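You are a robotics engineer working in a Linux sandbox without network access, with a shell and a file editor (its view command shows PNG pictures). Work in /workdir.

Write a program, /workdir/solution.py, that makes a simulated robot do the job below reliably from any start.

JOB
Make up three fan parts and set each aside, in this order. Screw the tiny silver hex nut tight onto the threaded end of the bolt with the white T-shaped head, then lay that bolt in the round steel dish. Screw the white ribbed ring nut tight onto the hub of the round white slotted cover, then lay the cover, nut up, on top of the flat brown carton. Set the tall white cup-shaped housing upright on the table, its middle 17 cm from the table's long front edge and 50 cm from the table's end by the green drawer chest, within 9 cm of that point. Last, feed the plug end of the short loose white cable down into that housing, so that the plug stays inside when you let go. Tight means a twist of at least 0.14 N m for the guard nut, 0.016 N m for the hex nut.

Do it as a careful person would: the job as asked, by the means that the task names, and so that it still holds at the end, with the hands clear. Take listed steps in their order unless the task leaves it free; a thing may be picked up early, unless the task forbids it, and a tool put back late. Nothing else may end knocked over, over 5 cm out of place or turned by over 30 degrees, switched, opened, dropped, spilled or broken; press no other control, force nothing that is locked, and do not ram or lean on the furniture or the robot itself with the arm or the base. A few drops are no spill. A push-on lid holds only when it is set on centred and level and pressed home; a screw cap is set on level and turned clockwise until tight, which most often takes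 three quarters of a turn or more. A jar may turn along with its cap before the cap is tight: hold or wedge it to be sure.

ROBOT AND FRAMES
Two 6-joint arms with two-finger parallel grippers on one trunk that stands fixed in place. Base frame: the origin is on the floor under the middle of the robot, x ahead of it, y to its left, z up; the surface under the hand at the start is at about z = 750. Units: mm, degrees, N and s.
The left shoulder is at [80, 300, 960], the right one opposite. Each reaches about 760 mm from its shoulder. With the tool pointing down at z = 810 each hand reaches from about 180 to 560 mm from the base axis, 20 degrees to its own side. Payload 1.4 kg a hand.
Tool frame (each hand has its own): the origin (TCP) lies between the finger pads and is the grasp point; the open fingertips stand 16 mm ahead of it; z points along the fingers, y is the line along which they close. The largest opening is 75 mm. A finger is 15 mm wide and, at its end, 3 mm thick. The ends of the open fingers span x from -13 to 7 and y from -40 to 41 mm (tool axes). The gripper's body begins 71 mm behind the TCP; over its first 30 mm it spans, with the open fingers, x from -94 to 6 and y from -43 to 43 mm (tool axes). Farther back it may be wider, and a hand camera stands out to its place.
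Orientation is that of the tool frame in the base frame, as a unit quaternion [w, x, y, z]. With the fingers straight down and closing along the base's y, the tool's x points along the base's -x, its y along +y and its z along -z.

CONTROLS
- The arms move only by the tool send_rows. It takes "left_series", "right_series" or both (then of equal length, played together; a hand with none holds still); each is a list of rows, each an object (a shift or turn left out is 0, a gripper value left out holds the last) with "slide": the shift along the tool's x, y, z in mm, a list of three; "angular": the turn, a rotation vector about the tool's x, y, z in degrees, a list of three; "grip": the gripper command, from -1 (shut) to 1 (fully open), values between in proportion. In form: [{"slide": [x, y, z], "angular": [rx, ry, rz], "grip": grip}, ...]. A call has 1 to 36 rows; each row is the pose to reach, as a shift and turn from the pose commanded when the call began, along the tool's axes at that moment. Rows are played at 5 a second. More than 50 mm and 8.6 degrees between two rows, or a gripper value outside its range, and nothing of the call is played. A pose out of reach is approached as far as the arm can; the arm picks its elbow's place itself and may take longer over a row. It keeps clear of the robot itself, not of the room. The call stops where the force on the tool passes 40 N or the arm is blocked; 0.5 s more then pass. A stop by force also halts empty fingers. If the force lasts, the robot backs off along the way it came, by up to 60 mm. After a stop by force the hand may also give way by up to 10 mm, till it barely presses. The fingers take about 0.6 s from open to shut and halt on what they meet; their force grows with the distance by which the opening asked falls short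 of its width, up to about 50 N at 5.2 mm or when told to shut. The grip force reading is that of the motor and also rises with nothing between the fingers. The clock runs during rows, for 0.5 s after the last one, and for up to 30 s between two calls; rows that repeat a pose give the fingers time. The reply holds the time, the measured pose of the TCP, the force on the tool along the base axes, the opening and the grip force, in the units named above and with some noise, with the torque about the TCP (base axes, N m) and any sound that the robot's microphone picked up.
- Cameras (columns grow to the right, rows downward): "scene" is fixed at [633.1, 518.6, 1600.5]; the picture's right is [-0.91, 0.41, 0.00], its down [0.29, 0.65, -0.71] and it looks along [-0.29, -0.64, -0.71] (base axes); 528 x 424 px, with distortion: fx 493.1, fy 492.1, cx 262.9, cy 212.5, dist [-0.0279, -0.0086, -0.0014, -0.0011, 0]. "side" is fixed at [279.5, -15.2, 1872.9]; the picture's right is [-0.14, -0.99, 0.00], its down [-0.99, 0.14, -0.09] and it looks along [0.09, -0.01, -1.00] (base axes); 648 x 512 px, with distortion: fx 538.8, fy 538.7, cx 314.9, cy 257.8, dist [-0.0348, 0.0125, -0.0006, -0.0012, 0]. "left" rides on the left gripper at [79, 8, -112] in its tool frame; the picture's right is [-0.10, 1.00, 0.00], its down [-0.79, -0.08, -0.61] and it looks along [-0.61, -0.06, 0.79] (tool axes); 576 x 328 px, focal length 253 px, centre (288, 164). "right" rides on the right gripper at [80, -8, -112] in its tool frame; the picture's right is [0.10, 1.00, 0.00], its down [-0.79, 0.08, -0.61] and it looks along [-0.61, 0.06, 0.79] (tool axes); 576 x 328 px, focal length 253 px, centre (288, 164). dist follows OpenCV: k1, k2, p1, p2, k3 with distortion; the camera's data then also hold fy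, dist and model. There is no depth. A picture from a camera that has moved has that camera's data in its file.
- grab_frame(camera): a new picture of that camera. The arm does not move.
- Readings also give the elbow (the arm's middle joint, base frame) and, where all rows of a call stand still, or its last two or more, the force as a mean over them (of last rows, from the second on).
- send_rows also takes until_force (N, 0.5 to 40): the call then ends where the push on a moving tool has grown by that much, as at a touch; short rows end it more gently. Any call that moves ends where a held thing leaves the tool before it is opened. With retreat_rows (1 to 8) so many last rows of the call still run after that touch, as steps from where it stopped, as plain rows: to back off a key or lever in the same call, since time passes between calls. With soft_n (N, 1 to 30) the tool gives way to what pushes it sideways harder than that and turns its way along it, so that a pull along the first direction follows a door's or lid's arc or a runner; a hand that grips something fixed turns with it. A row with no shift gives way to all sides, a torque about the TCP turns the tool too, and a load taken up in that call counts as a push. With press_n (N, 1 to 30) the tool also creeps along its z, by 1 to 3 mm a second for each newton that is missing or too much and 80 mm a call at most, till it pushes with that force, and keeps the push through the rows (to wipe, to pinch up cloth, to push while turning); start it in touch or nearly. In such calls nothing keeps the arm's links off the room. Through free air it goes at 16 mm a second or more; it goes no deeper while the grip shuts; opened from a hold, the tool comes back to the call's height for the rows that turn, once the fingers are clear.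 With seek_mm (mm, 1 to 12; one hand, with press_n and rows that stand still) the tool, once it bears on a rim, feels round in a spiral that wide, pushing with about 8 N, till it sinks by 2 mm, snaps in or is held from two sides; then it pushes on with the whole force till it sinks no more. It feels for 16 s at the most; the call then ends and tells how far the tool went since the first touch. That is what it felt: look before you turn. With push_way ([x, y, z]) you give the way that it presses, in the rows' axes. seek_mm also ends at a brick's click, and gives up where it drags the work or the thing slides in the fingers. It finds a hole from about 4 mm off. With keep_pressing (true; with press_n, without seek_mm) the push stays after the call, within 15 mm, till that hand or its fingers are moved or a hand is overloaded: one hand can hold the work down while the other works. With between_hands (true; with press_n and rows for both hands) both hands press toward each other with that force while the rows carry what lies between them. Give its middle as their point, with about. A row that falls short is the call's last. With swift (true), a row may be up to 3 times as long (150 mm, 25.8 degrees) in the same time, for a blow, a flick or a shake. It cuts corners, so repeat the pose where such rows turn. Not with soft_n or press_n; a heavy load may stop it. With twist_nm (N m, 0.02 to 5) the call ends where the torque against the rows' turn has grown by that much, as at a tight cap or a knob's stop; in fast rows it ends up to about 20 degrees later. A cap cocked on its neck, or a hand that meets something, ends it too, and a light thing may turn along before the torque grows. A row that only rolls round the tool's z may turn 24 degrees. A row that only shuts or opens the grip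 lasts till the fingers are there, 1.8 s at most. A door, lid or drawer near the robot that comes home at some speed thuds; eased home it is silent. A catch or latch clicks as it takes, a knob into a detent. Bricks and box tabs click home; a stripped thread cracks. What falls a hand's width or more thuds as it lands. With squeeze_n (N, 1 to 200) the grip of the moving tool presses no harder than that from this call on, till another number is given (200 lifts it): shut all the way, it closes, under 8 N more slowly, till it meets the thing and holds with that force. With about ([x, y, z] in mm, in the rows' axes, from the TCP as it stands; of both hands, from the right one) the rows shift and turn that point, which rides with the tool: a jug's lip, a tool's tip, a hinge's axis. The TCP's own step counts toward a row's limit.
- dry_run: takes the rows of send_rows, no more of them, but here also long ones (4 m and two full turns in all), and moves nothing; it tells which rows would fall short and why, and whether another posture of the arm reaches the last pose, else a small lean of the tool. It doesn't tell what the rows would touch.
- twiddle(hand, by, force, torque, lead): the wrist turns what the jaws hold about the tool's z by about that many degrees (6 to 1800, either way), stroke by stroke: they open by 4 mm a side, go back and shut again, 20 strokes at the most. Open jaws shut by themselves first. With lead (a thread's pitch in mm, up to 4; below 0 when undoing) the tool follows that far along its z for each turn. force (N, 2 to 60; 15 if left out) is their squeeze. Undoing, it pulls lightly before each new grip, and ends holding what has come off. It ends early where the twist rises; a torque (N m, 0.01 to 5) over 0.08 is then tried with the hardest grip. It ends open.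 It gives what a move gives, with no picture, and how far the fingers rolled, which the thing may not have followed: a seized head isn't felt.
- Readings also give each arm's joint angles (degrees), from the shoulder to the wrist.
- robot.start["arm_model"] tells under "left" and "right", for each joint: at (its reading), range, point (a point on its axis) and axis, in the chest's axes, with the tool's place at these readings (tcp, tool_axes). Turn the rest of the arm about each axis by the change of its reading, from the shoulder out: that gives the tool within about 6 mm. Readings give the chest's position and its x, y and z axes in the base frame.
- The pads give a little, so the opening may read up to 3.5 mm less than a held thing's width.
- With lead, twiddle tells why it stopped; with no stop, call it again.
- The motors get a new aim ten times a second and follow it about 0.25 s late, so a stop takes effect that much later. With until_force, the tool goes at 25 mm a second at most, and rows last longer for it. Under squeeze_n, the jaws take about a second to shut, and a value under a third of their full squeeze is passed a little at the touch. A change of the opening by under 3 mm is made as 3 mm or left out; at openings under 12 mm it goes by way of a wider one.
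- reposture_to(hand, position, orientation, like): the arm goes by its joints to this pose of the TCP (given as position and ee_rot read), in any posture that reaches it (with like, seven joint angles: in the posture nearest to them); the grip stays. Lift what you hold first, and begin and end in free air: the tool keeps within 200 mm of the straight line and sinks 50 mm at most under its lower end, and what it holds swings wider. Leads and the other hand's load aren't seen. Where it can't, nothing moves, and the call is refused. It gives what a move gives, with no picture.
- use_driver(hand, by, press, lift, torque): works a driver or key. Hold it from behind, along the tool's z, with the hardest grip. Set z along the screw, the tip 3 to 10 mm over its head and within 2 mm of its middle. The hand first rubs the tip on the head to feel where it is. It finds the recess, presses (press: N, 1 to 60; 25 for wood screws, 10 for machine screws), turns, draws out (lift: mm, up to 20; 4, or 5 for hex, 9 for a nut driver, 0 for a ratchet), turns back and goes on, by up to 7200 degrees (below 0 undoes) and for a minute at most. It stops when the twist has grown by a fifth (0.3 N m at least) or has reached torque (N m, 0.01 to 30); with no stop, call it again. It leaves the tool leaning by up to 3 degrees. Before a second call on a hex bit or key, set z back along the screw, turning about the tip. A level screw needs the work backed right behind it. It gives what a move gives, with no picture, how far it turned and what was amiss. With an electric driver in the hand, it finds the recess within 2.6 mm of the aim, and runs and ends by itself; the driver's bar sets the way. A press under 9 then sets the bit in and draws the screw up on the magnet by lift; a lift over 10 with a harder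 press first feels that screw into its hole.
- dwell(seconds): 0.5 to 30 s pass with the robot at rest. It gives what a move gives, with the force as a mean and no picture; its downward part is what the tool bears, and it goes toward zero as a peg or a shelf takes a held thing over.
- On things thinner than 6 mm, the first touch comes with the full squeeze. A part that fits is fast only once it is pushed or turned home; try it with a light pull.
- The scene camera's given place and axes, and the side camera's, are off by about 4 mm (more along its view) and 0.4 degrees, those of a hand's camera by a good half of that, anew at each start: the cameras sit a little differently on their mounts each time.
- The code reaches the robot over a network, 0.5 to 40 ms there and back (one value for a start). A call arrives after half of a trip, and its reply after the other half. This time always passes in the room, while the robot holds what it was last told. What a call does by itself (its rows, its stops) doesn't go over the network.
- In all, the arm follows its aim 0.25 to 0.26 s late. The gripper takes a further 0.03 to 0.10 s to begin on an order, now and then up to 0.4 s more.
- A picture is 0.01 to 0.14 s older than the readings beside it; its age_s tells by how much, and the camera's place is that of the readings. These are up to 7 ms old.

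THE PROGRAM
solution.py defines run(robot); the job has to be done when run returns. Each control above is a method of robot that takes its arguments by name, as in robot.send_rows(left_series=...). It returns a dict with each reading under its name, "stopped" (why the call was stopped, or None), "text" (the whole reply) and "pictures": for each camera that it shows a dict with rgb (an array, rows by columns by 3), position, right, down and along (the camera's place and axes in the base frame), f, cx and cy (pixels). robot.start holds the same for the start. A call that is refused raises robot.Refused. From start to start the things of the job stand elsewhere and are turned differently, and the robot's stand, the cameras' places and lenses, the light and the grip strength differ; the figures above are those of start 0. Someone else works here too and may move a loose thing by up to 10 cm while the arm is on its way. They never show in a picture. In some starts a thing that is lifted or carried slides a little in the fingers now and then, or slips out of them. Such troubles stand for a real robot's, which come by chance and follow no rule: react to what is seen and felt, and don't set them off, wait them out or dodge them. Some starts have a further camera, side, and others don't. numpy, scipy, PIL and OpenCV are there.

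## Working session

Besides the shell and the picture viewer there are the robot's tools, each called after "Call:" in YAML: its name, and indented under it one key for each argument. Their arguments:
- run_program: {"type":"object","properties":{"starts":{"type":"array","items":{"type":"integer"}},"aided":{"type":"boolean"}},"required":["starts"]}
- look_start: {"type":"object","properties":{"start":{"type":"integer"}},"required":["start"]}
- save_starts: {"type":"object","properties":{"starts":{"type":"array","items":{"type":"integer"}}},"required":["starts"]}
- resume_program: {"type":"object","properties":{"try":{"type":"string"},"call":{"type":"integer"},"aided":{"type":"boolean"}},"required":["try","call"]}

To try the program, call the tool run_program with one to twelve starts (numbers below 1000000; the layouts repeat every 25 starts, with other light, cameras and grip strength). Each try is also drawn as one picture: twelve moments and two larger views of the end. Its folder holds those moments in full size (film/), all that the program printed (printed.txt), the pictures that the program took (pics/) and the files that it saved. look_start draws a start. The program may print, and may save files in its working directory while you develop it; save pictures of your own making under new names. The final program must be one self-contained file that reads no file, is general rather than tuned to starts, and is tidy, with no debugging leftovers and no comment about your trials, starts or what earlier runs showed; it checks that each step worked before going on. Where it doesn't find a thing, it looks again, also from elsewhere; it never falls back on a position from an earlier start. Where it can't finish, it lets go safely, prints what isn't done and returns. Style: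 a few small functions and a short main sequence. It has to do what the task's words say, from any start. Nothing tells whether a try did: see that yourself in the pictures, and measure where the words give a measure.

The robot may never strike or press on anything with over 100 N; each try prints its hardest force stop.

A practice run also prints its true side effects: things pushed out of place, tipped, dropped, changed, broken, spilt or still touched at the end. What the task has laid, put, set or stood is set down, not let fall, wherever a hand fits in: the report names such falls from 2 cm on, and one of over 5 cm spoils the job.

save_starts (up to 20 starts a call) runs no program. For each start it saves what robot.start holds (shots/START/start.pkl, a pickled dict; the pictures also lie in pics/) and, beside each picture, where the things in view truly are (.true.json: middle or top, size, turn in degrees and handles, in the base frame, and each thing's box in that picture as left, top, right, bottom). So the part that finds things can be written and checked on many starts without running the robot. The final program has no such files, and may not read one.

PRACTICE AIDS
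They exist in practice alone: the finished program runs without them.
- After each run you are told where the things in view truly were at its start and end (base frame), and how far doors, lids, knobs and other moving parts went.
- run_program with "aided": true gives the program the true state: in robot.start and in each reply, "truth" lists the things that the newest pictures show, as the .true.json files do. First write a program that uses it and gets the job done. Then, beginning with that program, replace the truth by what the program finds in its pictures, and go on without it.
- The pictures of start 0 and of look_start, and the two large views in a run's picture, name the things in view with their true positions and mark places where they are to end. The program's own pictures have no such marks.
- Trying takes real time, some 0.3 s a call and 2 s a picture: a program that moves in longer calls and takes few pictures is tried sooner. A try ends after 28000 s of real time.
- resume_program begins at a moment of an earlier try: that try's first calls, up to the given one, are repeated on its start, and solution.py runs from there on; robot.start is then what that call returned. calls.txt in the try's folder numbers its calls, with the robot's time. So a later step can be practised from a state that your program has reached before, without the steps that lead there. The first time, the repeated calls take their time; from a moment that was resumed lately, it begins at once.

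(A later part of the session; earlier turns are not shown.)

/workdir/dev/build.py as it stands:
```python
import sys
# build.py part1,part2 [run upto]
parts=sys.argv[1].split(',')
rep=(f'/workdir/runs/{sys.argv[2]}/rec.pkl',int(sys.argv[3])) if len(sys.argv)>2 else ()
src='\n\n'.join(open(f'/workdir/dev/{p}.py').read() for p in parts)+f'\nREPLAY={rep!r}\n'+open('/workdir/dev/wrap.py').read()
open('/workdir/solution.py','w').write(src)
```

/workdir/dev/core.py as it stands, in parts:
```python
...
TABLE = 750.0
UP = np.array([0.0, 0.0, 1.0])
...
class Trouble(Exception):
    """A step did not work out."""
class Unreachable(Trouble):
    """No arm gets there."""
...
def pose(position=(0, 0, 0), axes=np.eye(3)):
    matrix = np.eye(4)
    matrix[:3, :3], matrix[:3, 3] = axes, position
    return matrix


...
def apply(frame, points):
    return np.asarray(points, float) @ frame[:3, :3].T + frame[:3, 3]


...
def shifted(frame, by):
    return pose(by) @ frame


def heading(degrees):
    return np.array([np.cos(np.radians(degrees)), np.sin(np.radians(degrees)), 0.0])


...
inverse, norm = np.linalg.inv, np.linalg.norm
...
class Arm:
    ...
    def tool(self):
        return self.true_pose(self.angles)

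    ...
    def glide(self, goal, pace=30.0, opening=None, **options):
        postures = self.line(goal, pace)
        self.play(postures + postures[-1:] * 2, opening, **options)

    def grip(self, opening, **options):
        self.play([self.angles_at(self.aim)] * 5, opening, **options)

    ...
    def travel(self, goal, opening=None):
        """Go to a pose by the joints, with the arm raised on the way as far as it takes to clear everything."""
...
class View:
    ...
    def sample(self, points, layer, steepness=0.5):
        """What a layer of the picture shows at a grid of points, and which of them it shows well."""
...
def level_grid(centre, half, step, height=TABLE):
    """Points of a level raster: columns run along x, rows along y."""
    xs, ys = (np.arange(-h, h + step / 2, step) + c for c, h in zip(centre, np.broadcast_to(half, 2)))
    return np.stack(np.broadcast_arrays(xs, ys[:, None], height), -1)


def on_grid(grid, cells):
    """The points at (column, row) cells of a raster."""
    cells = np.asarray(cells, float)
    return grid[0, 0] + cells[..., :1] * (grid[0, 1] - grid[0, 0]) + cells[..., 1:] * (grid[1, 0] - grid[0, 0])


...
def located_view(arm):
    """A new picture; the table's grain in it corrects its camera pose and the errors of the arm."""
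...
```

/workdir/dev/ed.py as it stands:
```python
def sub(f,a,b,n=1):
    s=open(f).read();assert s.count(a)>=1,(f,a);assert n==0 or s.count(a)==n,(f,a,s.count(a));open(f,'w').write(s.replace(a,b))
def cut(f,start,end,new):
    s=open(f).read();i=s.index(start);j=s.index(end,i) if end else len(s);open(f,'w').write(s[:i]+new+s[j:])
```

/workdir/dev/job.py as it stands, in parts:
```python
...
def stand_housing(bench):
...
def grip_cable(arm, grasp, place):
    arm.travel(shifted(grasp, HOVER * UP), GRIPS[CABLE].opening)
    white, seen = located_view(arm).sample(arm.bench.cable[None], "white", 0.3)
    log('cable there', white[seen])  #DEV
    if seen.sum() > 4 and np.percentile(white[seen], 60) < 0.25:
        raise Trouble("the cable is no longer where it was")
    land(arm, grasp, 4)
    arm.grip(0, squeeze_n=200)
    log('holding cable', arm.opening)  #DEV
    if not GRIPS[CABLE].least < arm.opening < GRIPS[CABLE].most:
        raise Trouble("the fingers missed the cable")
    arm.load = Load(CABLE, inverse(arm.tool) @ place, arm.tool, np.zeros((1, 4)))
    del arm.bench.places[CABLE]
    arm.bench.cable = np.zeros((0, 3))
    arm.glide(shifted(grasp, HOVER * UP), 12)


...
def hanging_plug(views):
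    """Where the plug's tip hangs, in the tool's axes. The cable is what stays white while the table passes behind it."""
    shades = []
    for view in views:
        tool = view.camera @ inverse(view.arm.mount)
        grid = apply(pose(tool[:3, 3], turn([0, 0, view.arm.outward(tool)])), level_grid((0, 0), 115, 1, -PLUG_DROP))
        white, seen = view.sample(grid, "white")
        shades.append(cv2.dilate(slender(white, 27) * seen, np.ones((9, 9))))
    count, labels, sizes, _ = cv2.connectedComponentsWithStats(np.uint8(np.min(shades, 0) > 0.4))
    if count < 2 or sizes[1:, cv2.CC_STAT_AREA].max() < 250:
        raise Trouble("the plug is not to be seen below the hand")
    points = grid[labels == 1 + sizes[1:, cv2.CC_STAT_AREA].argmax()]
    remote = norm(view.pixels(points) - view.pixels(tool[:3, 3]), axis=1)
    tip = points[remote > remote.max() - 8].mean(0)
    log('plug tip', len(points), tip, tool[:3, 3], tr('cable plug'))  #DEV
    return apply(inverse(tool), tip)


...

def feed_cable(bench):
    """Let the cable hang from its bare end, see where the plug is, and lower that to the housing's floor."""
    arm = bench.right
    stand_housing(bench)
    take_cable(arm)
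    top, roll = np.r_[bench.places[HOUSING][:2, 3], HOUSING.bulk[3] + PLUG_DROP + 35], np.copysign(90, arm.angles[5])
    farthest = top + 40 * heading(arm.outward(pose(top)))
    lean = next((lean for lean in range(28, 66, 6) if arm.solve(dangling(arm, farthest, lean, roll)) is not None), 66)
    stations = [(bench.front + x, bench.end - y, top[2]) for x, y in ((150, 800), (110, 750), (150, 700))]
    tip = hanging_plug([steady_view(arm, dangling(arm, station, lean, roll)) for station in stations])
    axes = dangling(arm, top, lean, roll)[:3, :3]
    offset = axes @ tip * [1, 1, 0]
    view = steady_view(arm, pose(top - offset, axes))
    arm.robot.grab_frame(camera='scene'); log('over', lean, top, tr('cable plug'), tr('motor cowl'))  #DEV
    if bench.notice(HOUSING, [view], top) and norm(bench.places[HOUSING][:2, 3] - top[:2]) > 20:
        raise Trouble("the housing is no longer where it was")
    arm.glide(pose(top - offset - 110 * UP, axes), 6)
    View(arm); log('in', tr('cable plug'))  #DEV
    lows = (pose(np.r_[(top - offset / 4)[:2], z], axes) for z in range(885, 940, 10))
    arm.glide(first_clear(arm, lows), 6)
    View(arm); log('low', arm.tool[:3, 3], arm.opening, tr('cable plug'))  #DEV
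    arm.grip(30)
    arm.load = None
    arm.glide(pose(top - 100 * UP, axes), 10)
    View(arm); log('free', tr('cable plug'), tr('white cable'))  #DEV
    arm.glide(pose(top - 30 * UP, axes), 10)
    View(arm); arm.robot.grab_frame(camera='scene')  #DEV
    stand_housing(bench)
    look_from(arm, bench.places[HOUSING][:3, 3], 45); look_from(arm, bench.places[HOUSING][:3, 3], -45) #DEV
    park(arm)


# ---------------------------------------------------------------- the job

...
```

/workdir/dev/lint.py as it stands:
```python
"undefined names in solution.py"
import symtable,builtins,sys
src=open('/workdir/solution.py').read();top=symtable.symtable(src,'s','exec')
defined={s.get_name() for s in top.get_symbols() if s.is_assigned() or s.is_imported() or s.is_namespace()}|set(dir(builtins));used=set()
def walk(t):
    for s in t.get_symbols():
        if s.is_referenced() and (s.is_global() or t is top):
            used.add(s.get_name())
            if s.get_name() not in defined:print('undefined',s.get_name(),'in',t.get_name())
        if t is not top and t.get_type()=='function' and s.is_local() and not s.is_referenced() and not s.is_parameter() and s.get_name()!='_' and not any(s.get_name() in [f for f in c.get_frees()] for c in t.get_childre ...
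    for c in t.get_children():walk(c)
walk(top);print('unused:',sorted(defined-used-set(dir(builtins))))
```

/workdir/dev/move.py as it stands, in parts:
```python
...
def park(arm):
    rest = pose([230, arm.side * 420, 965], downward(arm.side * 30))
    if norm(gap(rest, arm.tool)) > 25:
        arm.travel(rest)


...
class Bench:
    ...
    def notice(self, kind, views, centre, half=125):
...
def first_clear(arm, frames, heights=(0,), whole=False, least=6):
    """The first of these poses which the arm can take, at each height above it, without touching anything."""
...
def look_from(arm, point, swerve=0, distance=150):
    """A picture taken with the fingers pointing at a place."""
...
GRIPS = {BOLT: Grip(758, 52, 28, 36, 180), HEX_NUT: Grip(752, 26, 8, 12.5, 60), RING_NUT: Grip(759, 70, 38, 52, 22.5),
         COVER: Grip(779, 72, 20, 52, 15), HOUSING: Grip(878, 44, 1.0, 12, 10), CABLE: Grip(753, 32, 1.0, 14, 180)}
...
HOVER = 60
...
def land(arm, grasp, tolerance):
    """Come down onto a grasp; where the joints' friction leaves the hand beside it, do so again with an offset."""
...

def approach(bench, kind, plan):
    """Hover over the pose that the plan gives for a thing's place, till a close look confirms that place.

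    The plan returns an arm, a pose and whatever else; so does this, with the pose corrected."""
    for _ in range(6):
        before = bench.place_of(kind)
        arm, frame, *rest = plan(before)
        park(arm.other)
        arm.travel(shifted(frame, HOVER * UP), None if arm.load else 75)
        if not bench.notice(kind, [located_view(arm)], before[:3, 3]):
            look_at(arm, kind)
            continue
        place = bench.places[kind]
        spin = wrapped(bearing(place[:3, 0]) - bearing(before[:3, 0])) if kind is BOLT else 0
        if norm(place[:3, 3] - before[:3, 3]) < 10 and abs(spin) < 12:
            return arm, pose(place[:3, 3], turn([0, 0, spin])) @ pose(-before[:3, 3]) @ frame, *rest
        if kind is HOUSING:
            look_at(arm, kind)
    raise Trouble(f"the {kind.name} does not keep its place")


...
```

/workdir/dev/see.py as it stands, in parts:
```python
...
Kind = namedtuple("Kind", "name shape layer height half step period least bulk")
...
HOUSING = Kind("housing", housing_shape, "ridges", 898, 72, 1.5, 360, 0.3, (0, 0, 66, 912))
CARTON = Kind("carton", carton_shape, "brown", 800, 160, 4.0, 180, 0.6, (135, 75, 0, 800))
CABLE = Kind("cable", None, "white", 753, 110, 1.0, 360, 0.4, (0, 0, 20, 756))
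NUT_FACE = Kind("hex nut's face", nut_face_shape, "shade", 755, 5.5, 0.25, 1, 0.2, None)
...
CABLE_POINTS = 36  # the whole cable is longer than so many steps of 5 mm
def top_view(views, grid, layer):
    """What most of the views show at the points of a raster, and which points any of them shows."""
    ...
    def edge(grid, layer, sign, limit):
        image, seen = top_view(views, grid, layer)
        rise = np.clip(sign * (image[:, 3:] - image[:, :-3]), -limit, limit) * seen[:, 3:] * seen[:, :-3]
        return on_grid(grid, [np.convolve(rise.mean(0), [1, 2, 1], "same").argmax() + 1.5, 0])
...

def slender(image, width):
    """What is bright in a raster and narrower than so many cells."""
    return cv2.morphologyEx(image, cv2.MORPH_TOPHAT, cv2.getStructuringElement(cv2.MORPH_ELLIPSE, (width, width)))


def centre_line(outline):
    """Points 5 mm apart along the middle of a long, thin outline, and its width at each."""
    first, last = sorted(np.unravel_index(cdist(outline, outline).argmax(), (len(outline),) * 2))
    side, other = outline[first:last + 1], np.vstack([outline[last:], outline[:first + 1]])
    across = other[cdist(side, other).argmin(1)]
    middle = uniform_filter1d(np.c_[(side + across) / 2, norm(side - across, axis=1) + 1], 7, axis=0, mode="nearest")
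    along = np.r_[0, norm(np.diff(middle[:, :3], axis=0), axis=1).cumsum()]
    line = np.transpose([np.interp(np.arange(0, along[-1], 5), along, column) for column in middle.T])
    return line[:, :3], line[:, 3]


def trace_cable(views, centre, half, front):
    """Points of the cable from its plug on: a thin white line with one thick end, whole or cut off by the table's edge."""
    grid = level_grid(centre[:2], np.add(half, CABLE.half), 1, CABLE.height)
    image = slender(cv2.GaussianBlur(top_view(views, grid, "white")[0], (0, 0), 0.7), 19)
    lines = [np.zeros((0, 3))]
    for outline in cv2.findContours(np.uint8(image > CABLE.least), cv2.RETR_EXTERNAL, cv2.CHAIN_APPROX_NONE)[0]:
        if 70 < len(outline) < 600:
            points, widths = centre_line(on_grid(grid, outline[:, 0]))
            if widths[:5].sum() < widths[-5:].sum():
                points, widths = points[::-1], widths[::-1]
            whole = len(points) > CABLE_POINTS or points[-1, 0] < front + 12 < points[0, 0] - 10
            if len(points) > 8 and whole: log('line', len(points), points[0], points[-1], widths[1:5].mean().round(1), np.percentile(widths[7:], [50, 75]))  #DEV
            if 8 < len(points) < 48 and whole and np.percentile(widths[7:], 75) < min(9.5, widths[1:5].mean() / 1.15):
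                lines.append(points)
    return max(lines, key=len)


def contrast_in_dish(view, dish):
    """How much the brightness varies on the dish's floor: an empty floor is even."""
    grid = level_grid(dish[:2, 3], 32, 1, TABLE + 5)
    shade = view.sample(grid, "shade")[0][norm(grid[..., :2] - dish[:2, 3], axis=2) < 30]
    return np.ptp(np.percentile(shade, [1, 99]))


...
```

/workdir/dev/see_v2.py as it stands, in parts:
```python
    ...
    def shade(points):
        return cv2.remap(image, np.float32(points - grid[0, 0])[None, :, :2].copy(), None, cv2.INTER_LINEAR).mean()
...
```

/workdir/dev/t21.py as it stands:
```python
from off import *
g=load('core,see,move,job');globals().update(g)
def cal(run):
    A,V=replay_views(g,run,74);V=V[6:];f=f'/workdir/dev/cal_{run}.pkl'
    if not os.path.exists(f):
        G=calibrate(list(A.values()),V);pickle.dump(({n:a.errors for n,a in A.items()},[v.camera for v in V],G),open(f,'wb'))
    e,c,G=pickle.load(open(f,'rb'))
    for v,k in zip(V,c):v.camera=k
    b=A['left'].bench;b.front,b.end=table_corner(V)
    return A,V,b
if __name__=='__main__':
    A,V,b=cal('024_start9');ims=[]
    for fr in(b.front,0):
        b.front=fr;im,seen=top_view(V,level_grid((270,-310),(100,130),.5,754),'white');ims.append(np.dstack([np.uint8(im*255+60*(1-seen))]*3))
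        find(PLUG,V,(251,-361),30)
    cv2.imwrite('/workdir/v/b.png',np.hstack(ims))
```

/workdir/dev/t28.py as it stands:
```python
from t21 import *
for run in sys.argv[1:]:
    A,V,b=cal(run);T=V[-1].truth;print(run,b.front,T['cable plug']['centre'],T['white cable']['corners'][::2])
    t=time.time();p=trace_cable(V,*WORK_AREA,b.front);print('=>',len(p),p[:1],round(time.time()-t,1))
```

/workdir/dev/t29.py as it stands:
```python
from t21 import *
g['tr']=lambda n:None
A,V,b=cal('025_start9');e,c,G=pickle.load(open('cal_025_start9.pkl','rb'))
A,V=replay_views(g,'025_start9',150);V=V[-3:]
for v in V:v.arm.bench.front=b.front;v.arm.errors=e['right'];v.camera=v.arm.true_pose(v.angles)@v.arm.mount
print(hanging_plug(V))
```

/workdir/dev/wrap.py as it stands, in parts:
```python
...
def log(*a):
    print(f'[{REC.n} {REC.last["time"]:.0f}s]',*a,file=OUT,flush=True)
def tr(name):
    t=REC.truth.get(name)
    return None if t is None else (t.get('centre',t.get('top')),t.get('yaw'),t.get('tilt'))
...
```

View /workdir/v/a.png

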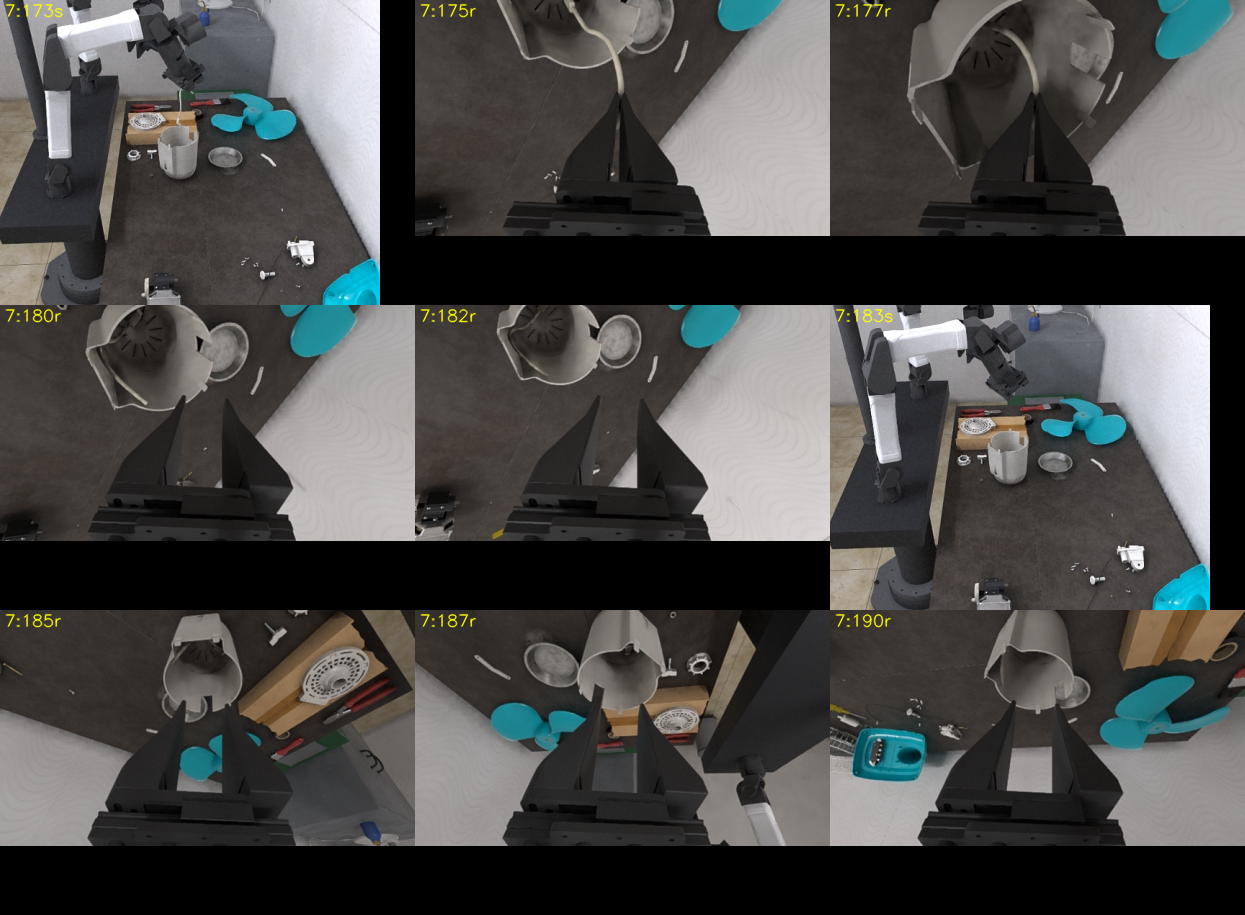

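```bash
cd /workdir/dev; python3 - <<'E'
from ed import *
sub('see.py','''def slender(image, width):
    """What is bright in a raster and narrower than so many cells."""
    return cv2.morphologyEx(image, cv2.MORPH_TOPHAT, cv2.getStructuringElement(cv2.MORPH_ELLIPSE, (width, width)))''',
'''def slender(shade, width):
    """The cells of a raster that belong to something bright and narrower than so many cells."""
    return cv2.morphologyEx(shade, cv2.MORPH_TOPHAT, cv2.getStructuringElement(cv2.MORPH_ELLIPSE, (width, width))) > CABLE.least''')
sub('see.py','''    image = slender(cv2.GaussianBlur(top_view(views, grid, "white")[0], (0, 0), 0.7), 19)
''','''    mask = slender(top_view(views, grid, CABLE.layer)[0], 19) & (grid[..., 0] > front + 6)
''')
sub('see.py','np.uint8(image > CABLE.least)','np.uint8(mask)')
sub('see.py','Kind("cable", None, "white", 753, 110, 1.0, 360, 0.4,','Kind("cable", None, "shade", 753, 110, 1.0, 360, 0.6,')
sub('see.py','front + 12 < points[0, 0] - 10','front + 15 < points[0, 0] - 10')
sub('job.py','''        white, seen = view.sample(grid, "white")
        shades.append(cv2.dilate(slender(white, 27) * seen, np.ones((9, 9))))
    count, labels, sizes, _ = cv2.connectedComponentsWithStats(np.uint8(np.min(shades, 0) > 0.4))''','''        shade, seen = view.sample(grid, CABLE.layer)
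        masks.append(cv2.dilate(np.uint8(slender(shade, 27) & seen), np.ones((9, 9))))
    count, labels, sizes, _ = cv2.connectedComponentsWithStats(np.min(masks, 0))''')
sub('job.py','''    shades = []
    for view in views:
        tool''','''    masks = []
    for view in views:
        tool''')
E
python3 t29.py; python3 t28.py 025_start3 024_start5 024_start7 024_start9 025_start10 025_start14 023_start2 023_start12 024_start0 025_start19 027_start22 027_start6 027_start3 2>&1 | cut -c1-150
```

```text
plug tip 3114 [ 378.03 -266.33  938.43] [ 353.93 -212.2  1093.43] None
[ 59.54  92.47 124.26]
025_start3 267.0 [322.0, -183.0, 756.0] [[311.0, -194.0, 756.0], [209.0, -305.0, 691.0]]
line 12 [ 311.54 -182.59  753.  ] [ 274.29 -222.29  753.  ] 7.7 [4.61 4.68]
=> 12 [[ 311.54 -182.59  753.  ]] 1.3
024_start5 235.0 [279.0, -165.0, 753.0] [[273.0, -151.0, 753.0], [205.0, -10.0, 721.0]]
line 17 [ 283.41 -174.74  753.  ] [ 242.43 -106.86  753.  ] 11.2 [5.   5.22]
=> 17 [[ 283.41 -174.74  753.  ]] 1.4
024_start7 177.0 [216.0, -423.0, 753.0] [[228.0, -599.0, 752.0], [217.0, -438.0, 752.0]]
line 42 [ 201.07 -402.57  753.  ] [ 212.42 -594.58  753.  ] 8.7 [4.93 5.4 ]
=> 42 [[ 201.07 -402.57  753.  ]] 1.4
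024_start9 243.0 [248.0, -369.0, 753.0] [[306.0, -202.0, 752.0], [253.0, -355.0, 752.0]]
line 40 [ 250.21 -376.21  753.  ] [ 304.64 -202.11  753.  ] 6.1 [4.69 4.84]
line 48 [ 271.23 -608.75  753.  ] [ 250.   -389.86  753.  ] 10.7 [6.   8.99]
=> 40 [[ 250.21 -376.21  753.  ]] 1.3
025_start10 239.0 [444.0, -388.0, 753.0] [[440.0, -373.0, 752.0], [405.0, -216.0, 752.0]]
line 42 [ 445.45 -403.18  753.  ] [ 402.29 -216.5   753.  ] 11.7 [4.83 5.08]
=> 42 [[ 445.45 -403.18  753.  ]] 1.4
025_start14 241.0 [279.0, -210.0, 753.0] [[273.0, -196.0, 753.0], [205.0, -55.0, 721.0]]
line 17 [ 288.5 -217.9  753. ] [ 248.43 -149.43  753.  ] 11.2 [4.83 4.87]
=> 17 [[ 288.5 -217.9  753. ]] 1.3
023_start2 237.0 [455.0, -260.0, 753.0] [[452.0, -245.0, 753.0], [312.0, -272.0, 752.0]]
line 38 [ 455.02 -269.81  753.  ] [ 358.93 -242.86  753.  ] 11.5 [4.72 5.45]
=> 38 [[ 455.02 -269.81  753.  ]] 1.4
023_start12 277.0 [385.0, -491.0, 753.0] [[380.0, -477.0, 752.0], [333.0, -323.0, 752.0]]
line 41 [ 378.59 -498.9   753.  ] [ 320.43 -321.    753.  ] 12.2 [5.05 5.24]
=> 41 [[ 378.59 -498.9   753.  ]] 1.4
024_start0 169.0 [387.0, -392.0, 753.0] [[420.0, -219.0, 752.0], [390.0, -377.0, 752.0]]
line 41 [ 359.64 -407.71  753.  ] [ 392.89 -223.61  753.  ] 12.1 [5.02 5.21]
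=> 41 [[ 359.64 -407.71  753.  ]] 1.4
025_start19 259.0 [468.0, -284.0, 753.0] [[460.0, -298.0, 752.0], [382.0, -439.0, 752.0]]
line 41 [ 488.47 -271.06  753.  ] [ 398.64 -434.57  753.  ] 11.3 [6.18 6.55]
=> 41 [[ 488.47 -271.06  753.  ]] 1.4
027_start22 185.0 [295.0, -436.0, 753.0] [[285.0, -424.0, 752.0], [186.0, -297.0, 752.0]]
line 33 [ 302.15 -438.65  753.  ] [ 192.   -332.86  753.  ] 9.9 [4.89 5.14]
=> 33 [[ 302.15 -438.65  753.  ]] 1.3
027_start6 329.0 [407.0, -502.0, 753.0] [[394.0, -493.0, 753.0], [263.0, -407.0, 722.0]]
line 19 [ 415.73 -502.51  753.  ] [ 336.43 -462.29  753.  ] 10.1 [4.27 4.85]
=> 19 [[ 415.73 -502.51  753.  ]] 1.4
027_start3 269.0 [322.0, -183.0, 756.0] [[311.0, -194.0, 756.0], [209.0, -305.0, 691.0]]
line 12 [ 313.69 -182.18  753.  ] [ 276.29 -221.29  753.  ] 7.2 [4.79 5.1 ]
=> 12 [[ 313.69 -182.18  753.  ]] 1.4
```

```bash
cd /workdir/dev; python3 - <<'E'
from ed import *
cut('see.py','def slender','def centre_line','''def slender(shade, seen, width):
    """The cells of a raster that belong to something bright and narrower than so many cells."""
    disc = cv2.getStructuringElement(cv2.MORPH_ELLIPSE, (width, width))
    return np.uint8((cv2.morphologyEx(np.where(seen, shade, shade.max()), cv2.MORPH_TOPHAT, disc) > CABLE.least) & (seen > 0))


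''')
sub('see.py','''    mask = slender(top_view(views, grid, CABLE.layer)[0], 19) & (grid[..., 0] > front + 6)
    lines = [np.zeros((0, 3))]
''','''    mask, lines = slender(*top_view(views, grid, CABLE.layer), 19), [np.zeros((0, 3))]
''')
sub('see.py','np.uint8(mask)','mask')
sub('see.py','8 < len(points) < 48 and whole and np.percentile(widths[7:], 75) < min(9.5,','8 < len(points) < 47 and whole and np.percentile(widths[7:], 75) < min(8.5,')
sub('job.py','''        shade, seen = view.sample(grid, CABLE.layer)
        masks.append(cv2.dilate(np.uint8(slender(shade, 27) & seen), np.ones((9, 9))))
''','''        masks.append(cv2.dilate(slender(*view.sample(grid, CABLE.layer), 27), np.ones((9, 9))))
''')
E
python3 t29.py; python3 t28.py 025_start3 024_start5 024_start7 024_start9 027_start9 025_start9 025_start14 027_start7 024_start0 025_start19 027_start22 027_start6 027_start3 2>&1 | grep -v "=> [1-9]" | cut -c1-150
```

```text
plug tip 3054 [ 378.03 -266.33  938.43] [ 353.93 -212.2  1093.43] None
[ 59.54  92.47 124.26]
025_start3 267.0 [322.0, -183.0, 756.0] [[311.0, -194.0, 756.0], [209.0, -305.0, 691.0]]
line 12 [ 310.16 -183.71  753.  ] [ 272.93 -223.43  753.  ] 7.5 [4.61 4.61]
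024_start5 235.0 [279.0, -165.0, 753.0] [[273.0, -151.0, 753.0], [205.0, -10.0, 721.0]]
line 17 [ 282.82 -173.07  753.  ] [ 240.43 -106.14  753.  ] 11.4 [4.98 5.13]
024_start7 177.0 [216.0, -423.0, 753.0] [[228.0, -599.0, 752.0], [217.0, -438.0, 752.0]]
line 42 [ 201.07 -402.57  753.  ] [ 212.42 -594.58  753.  ] 8.7 [4.93 5.4 ]
024_start9 243.0 [248.0, -369.0, 753.0] [[306.0, -202.0, 752.0], [253.0, -355.0, 752.0]]
line 37 [ 256.64 -358.5   753.  ] [ 306.22 -200.5   753.  ] 5.6 [4.69 4.86]
027_start9 245.0 [248.0, -369.0, 753.0] [[306.0, -202.0, 752.0], [253.0, -355.0, 752.0]]
line 36 [ 305.43 -201.9   753.  ] [ 257.79 -356.43  753.  ] 4.8 [4.57 4.92]
=> 0 [] 1.4
025_start9 243.0 [248.0, -369.0, 753.0] [[306.0, -202.0, 752.0], [253.0, -355.0, 752.0]]
line 38 [ 255.93 -363.21  753.  ] [ 306.66 -200.11  753.  ] 7.6 [4.73 4.85]
line 39 [ 359.93 -472.71  753.  ] [ 442.79 -594.14  753.  ] 16.6 [12.05 16.54]
025_start14 241.0 [279.0, -210.0, 753.0] [[273.0, -196.0, 753.0], [205.0, -55.0, 721.0]]
line 17 [ 287.53 -216.19  753.  ] [ 246.43 -148.43  753.  ] 11.5 [4.83 4.89]
027_start7 179.0 [216.0, -423.0, 753.0] [[228.0, -599.0, 752.0], [217.0, -438.0, 752.0]]
line 42 [ 203.29 -403.5   753.  ] [ 215.4  -595.42  753.  ] 9.4 [4.7  5.32]
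024_start0 169.0 [387.0, -392.0, 753.0] [[420.0, -219.0, 752.0], [390.0, -377.0, 752.0]]
line 41 [ 359.64 -407.71  753.  ] [ 392.89 -223.61  753.  ] 12.1 [5.02 5.21]
025_start19 259.0 [468.0, -284.0, 753.0] [[460.0, -298.0, 752.0], [382.0, -439.0, 752.0]]
line 41 [ 488.47 -271.06  753.  ] [ 398.64 -434.57  753.  ] 11.3 [6.18 6.55]
027_start22 185.0 [295.0, -436.0, 753.0] [[285.0, -424.0, 752.0], [186.0, -297.0, 752.0]]
line 32 [ 302.34 -439.02  753.  ] [ 192.21 -338.36  753.  ] 9.8 [5.01 5.15]
027_start6 329.0 [407.0, -502.0, 753.0] [[394.0, -493.0, 753.0], [263.0, -407.0, 722.0]]
line 19 [ 413.86 -500.47  753.  ] [ 333.29 -464.64  753.  ] 10.3 [4.31 4.95]
027_start3 269.0 [322.0, -183.0, 756.0] [[311.0, -194.0, 756.0], [209.0, -305.0, 691.0]]
line 12 [ 312.12 -182.69  753.  ] [ 274.   -221.57  753.  ] 7.2 [4.71 5.07]
```

```bash
cd /workdir/dev; python3 - <<'E'
from ed import *
cut('see.py','def trace_cable','def contrast_in_dish','''def trace_cable(views, centre, half, front):
    """Points of the cable from its plug on: a thin bright line with one thick end, whole or cut off by the table's edge."""
    grid = level_grid(centre[:2], np.add(half, CABLE.half), 1, CABLE.height)
    outlines = cv2.findContours(slender(*top_view(views, grid, CABLE.layer), 19), cv2.RETR_EXTERNAL, cv2.CHAIN_APPROX_NONE)[0]
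    lines = [centre_line(on_grid(grid, outline[:, 0])) for outline in outlines if 70 < len(outline) < 600]
    found = [(0, np.zeros((0, 3)))]
    for points, widths in lines + [(points[::-1], widths[::-1]) for points, widths in lines]:
        if 8 < len(points) < 47 and 3.5 < np.percentile(widths[7:], 75) < 8.5 and points[:, 0].max() > front + 30:
            thick, cut = widths[1:5].mean() > 1.2 * np.median(widths[7:]), points[[0, -1], 0] < front + 18
            if thick and (cut[1] or len(points) > CABLE_POINTS) or cut[0] and len(points) > 30:
                found.append((len(points) + 9 * thick, points))
                log('line', len(points), points[0], points[-1], widths[1:5].mean().round(1), np.percentile(widths[7:], [50, 75]))  #DEV
    return max(found, key=lambda entry: entry[0])[1]


''')
sub('job.py','''    white, seen = located_view(arm).sample(arm.bench.cable[None], "white", 0.3)
    log('cable there', white[seen])  #DEV
    if seen.sum() > 4 and np.percentile(white[seen], 60) < 0.25:
        raise Trouble("the cable is no longer where it was")
    land(arm, grasp, 4)
''','''    grid = apply(place, level_grid((0, 0), (20, 34), 1, 0))
    across = slender(*located_view(arm).sample(grid, CABLE.layer), 19)[:, 14:27].mean(1)
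    log('cable there', np.nonzero(across > 0.5)[0] - 34)  #DEV
    if across.max() < 0.5:
        raise Trouble("the cable is no longer where it was")
    aside = place[:3, 1] * min(np.nonzero(across > 0.5)[0] - 34, key=abs)
    grasp, place = shifted(grasp, aside), shifted(place, aside)
    land(arm, grasp, 4)
''')
sub('job.py','''    arm.travel(shifted(grasp, HOVER * UP), GRIPS[CABLE].opening)
    grid''','''    hover(arm, grasp, GRIPS[CABLE].opening)
    grid''')
sub('move.py','''        arm.travel(shifted(frame, HOVER * UP), None if arm.load else 75)
''','''        hover(arm, frame, None if arm.load else 75)
''')
sub('move.py','''def approach(bench''','''def hover(arm, frame, opening):
    """Go above a pose; an empty hand that leans stays back a little, so that its camera sees the place."""
    above = shifted(frame, HOVER * UP)
    back = None if arm.load else first_clear(arm, [shifted(above, -HOVER * frame[:3, 2] * [1, 1, 0])])
    arm.travel(above if back is None else back, opening)


def approach(bench''')
cut('job.py',"    arm.robot.grab_frame(camera='scene'); log('over'","# ---------------------------------------------------------------- the job",'''    log('over', lean, top, tr('cable plug'), tr('motor cowl'))  #DEV
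    if bench.notice(HOUSING, [view], top) and norm(bench.places[HOUSING][:2, 3] - top[:2]) > 20:
        raise Trouble("the housing is no longer where it was")
    lower_cable(arm, pose(top - offset, axes), top)
    stand_housing(bench)
    if bench.notice(CABLE, look_from(arm, top * [1, 1, 0] + TABLE * UP - 60 * heading(90), 0, 300), top):
        raise Trouble("the cable lies beside the housing")
    log('end', tr('cable plug'), tr('motor cowl'))  #DEV
    park(arm)


''')
sub('job.py','''def feed_cable(bench):''','''def lower_cable(arm, above, top):
    """Lower the plug into the housing, then the fingers to its mouth, and let go."""
    lows = (pose(np.r_[(3 * top + above[:3, 3])[:2] / 4, z], above[:3, :3]) for z in range(885, 940, 10))
    low = first_clear(arm, lows)
    if low is None:
        raise Unreachable("the fingers don't get down to the housing")
    arm.glide(shifted(above, -110 * UP), 6)
    arm.glide(low, 6)
    log('low', arm.tool[:3, 3], arm.opening, tr('cable plug'))  #DEV
    if arm.opening < GRIPS[CABLE].least:
        raise Trouble("the cable has slipped from the fingers")
    arm.grip(30)
    arm.load = None
    arm.glide(shifted(low, 130 * UP), 10)


def feed_cable(bench):''')
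E
python3 t28.py 025_start3 024_start9 027_start9 025_start9 025_start14 027_start7 027_start22 023_start2 2>&1 | cut -c1-150; python3 lint.py
```

```text
025_start3 267.0 [322.0, -183.0, 756.0] [[311.0, -194.0, 756.0], [209.0, -305.0, 691.0]]
line 12 [ 310.16 -183.71  753.  ] [ 272.93 -223.43  753.  ] 7.5 [4.61 4.61]
=> 12 [[ 310.16 -183.71  753.  ]] 1.3
024_start9 243.0 [248.0, -369.0, 753.0] [[306.0, -202.0, 752.0], [253.0, -355.0, 752.0]]
line 37 [ 256.64 -358.5   753.  ] [ 306.22 -200.5   753.  ] 5.6 [4.69 4.86]
=> 37 [[ 256.64 -358.5   753.  ]] 1.3
027_start9 245.0 [248.0, -369.0, 753.0] [[306.0, -202.0, 752.0], [253.0, -355.0, 752.0]]
line 36 [ 257.79 -356.43  753.  ] [ 305.43 -201.9   753.  ] 4.8 [4.77 4.88]
=> 36 [[ 257.79 -356.43  753.  ]] 1.3
025_start9 243.0 [248.0, -369.0, 753.0] [[306.0, -202.0, 752.0], [253.0, -355.0, 752.0]]
line 38 [ 255.93 -363.21  753.  ] [ 306.66 -200.11  753.  ] 7.6 [4.73 4.85]
=> 38 [[ 255.93 -363.21  753.  ]] 1.3
025_start14 241.0 [279.0, -210.0, 753.0] [[273.0, -196.0, 753.0], [205.0, -55.0, 721.0]]
line 17 [ 287.53 -216.19  753.  ] [ 246.43 -148.43  753.  ] 11.5 [4.83 4.89]
=> 17 [[ 287.53 -216.19  753.  ]] 1.4
027_start7 179.0 [216.0, -423.0, 753.0] [[228.0, -599.0, 752.0], [217.0, -438.0, 752.0]]
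line 42 [ 203.29 -403.5   753.  ] [ 215.4  -595.42  753.  ] 9.4 [4.7  5.32]
line 42 [ 215.4  -595.42  753.  ] [ 203.29 -403.5   753.  ] 6.0 [4.7  5.32]
=> 42 [[ 203.29 -403.5   753.  ]] 1.4
027_start22 185.0 [295.0, -436.0, 753.0] [[285.0, -424.0, 752.0], [186.0, -297.0, 752.0]]
line 32 [ 192.21 -338.36  753.  ] [ 302.34 -439.02  753.  ] 4.9 [5.03 5.56]
line 32 [ 302.34 -439.02  753.  ] [ 192.21 -338.36  753.  ] 9.8 [5.01 5.15]
=> 32 [[ 302.34 -439.02  753.  ]] 1.4
023_start2 237.0 [455.0, -260.0, 753.0] [[452.0, -245.0, 753.0], [312.0, -272.0, 752.0]]
line 38 [ 455.02 -269.81  753.  ] [ 358.93 -242.86  753.  ] 11.5 [4.72 5.45]
=> 38 [[ 455.02 -269.81  753.  ]] 1.3
unused local grip in play
unused local errors in cameras
unused local along in centre_line
unused local k in call
unused: ['os', 'time', 'zlib']
```

```bash
cd /workdir/dev; python3 - <<'E'
from ed import *
sub('see.py','''            thick, cut = widths[1:5].mean() > 1.2 * np.median(widths[7:]), points[[0, -1], 0] < front + 18
            if thick and (cut[1] or len(points) > CABLE_POINTS) or cut[0] and len(points) > 30:
                found.append((len(points) + 9 * thick, points))''','''            swell, cut = widths[1:5].mean() / np.median(widths[7:]), points[[0, -1], 0] < front + 18
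            if swell > 1.2 and (cut[1] or len(points) > CABLE_POINTS) or cut[0] and len(points) > 30:
                found.append((len(points) + swell, points))''')
sub('job.py','''    if bench.notice(CABLE, look_from(arm, top * [1, 1, 0] + TABLE * UP - 60 * heading(90), 0, 300), top):
''','''    if bench.notice(CABLE, [view for swerve in (45, -45, 0) for view in look_from(arm, np.r_[top[:2], TABLE], swerve, 260)], top):
''')
E
python3 build.py core,see,move,job
```

```text
(no output)
```

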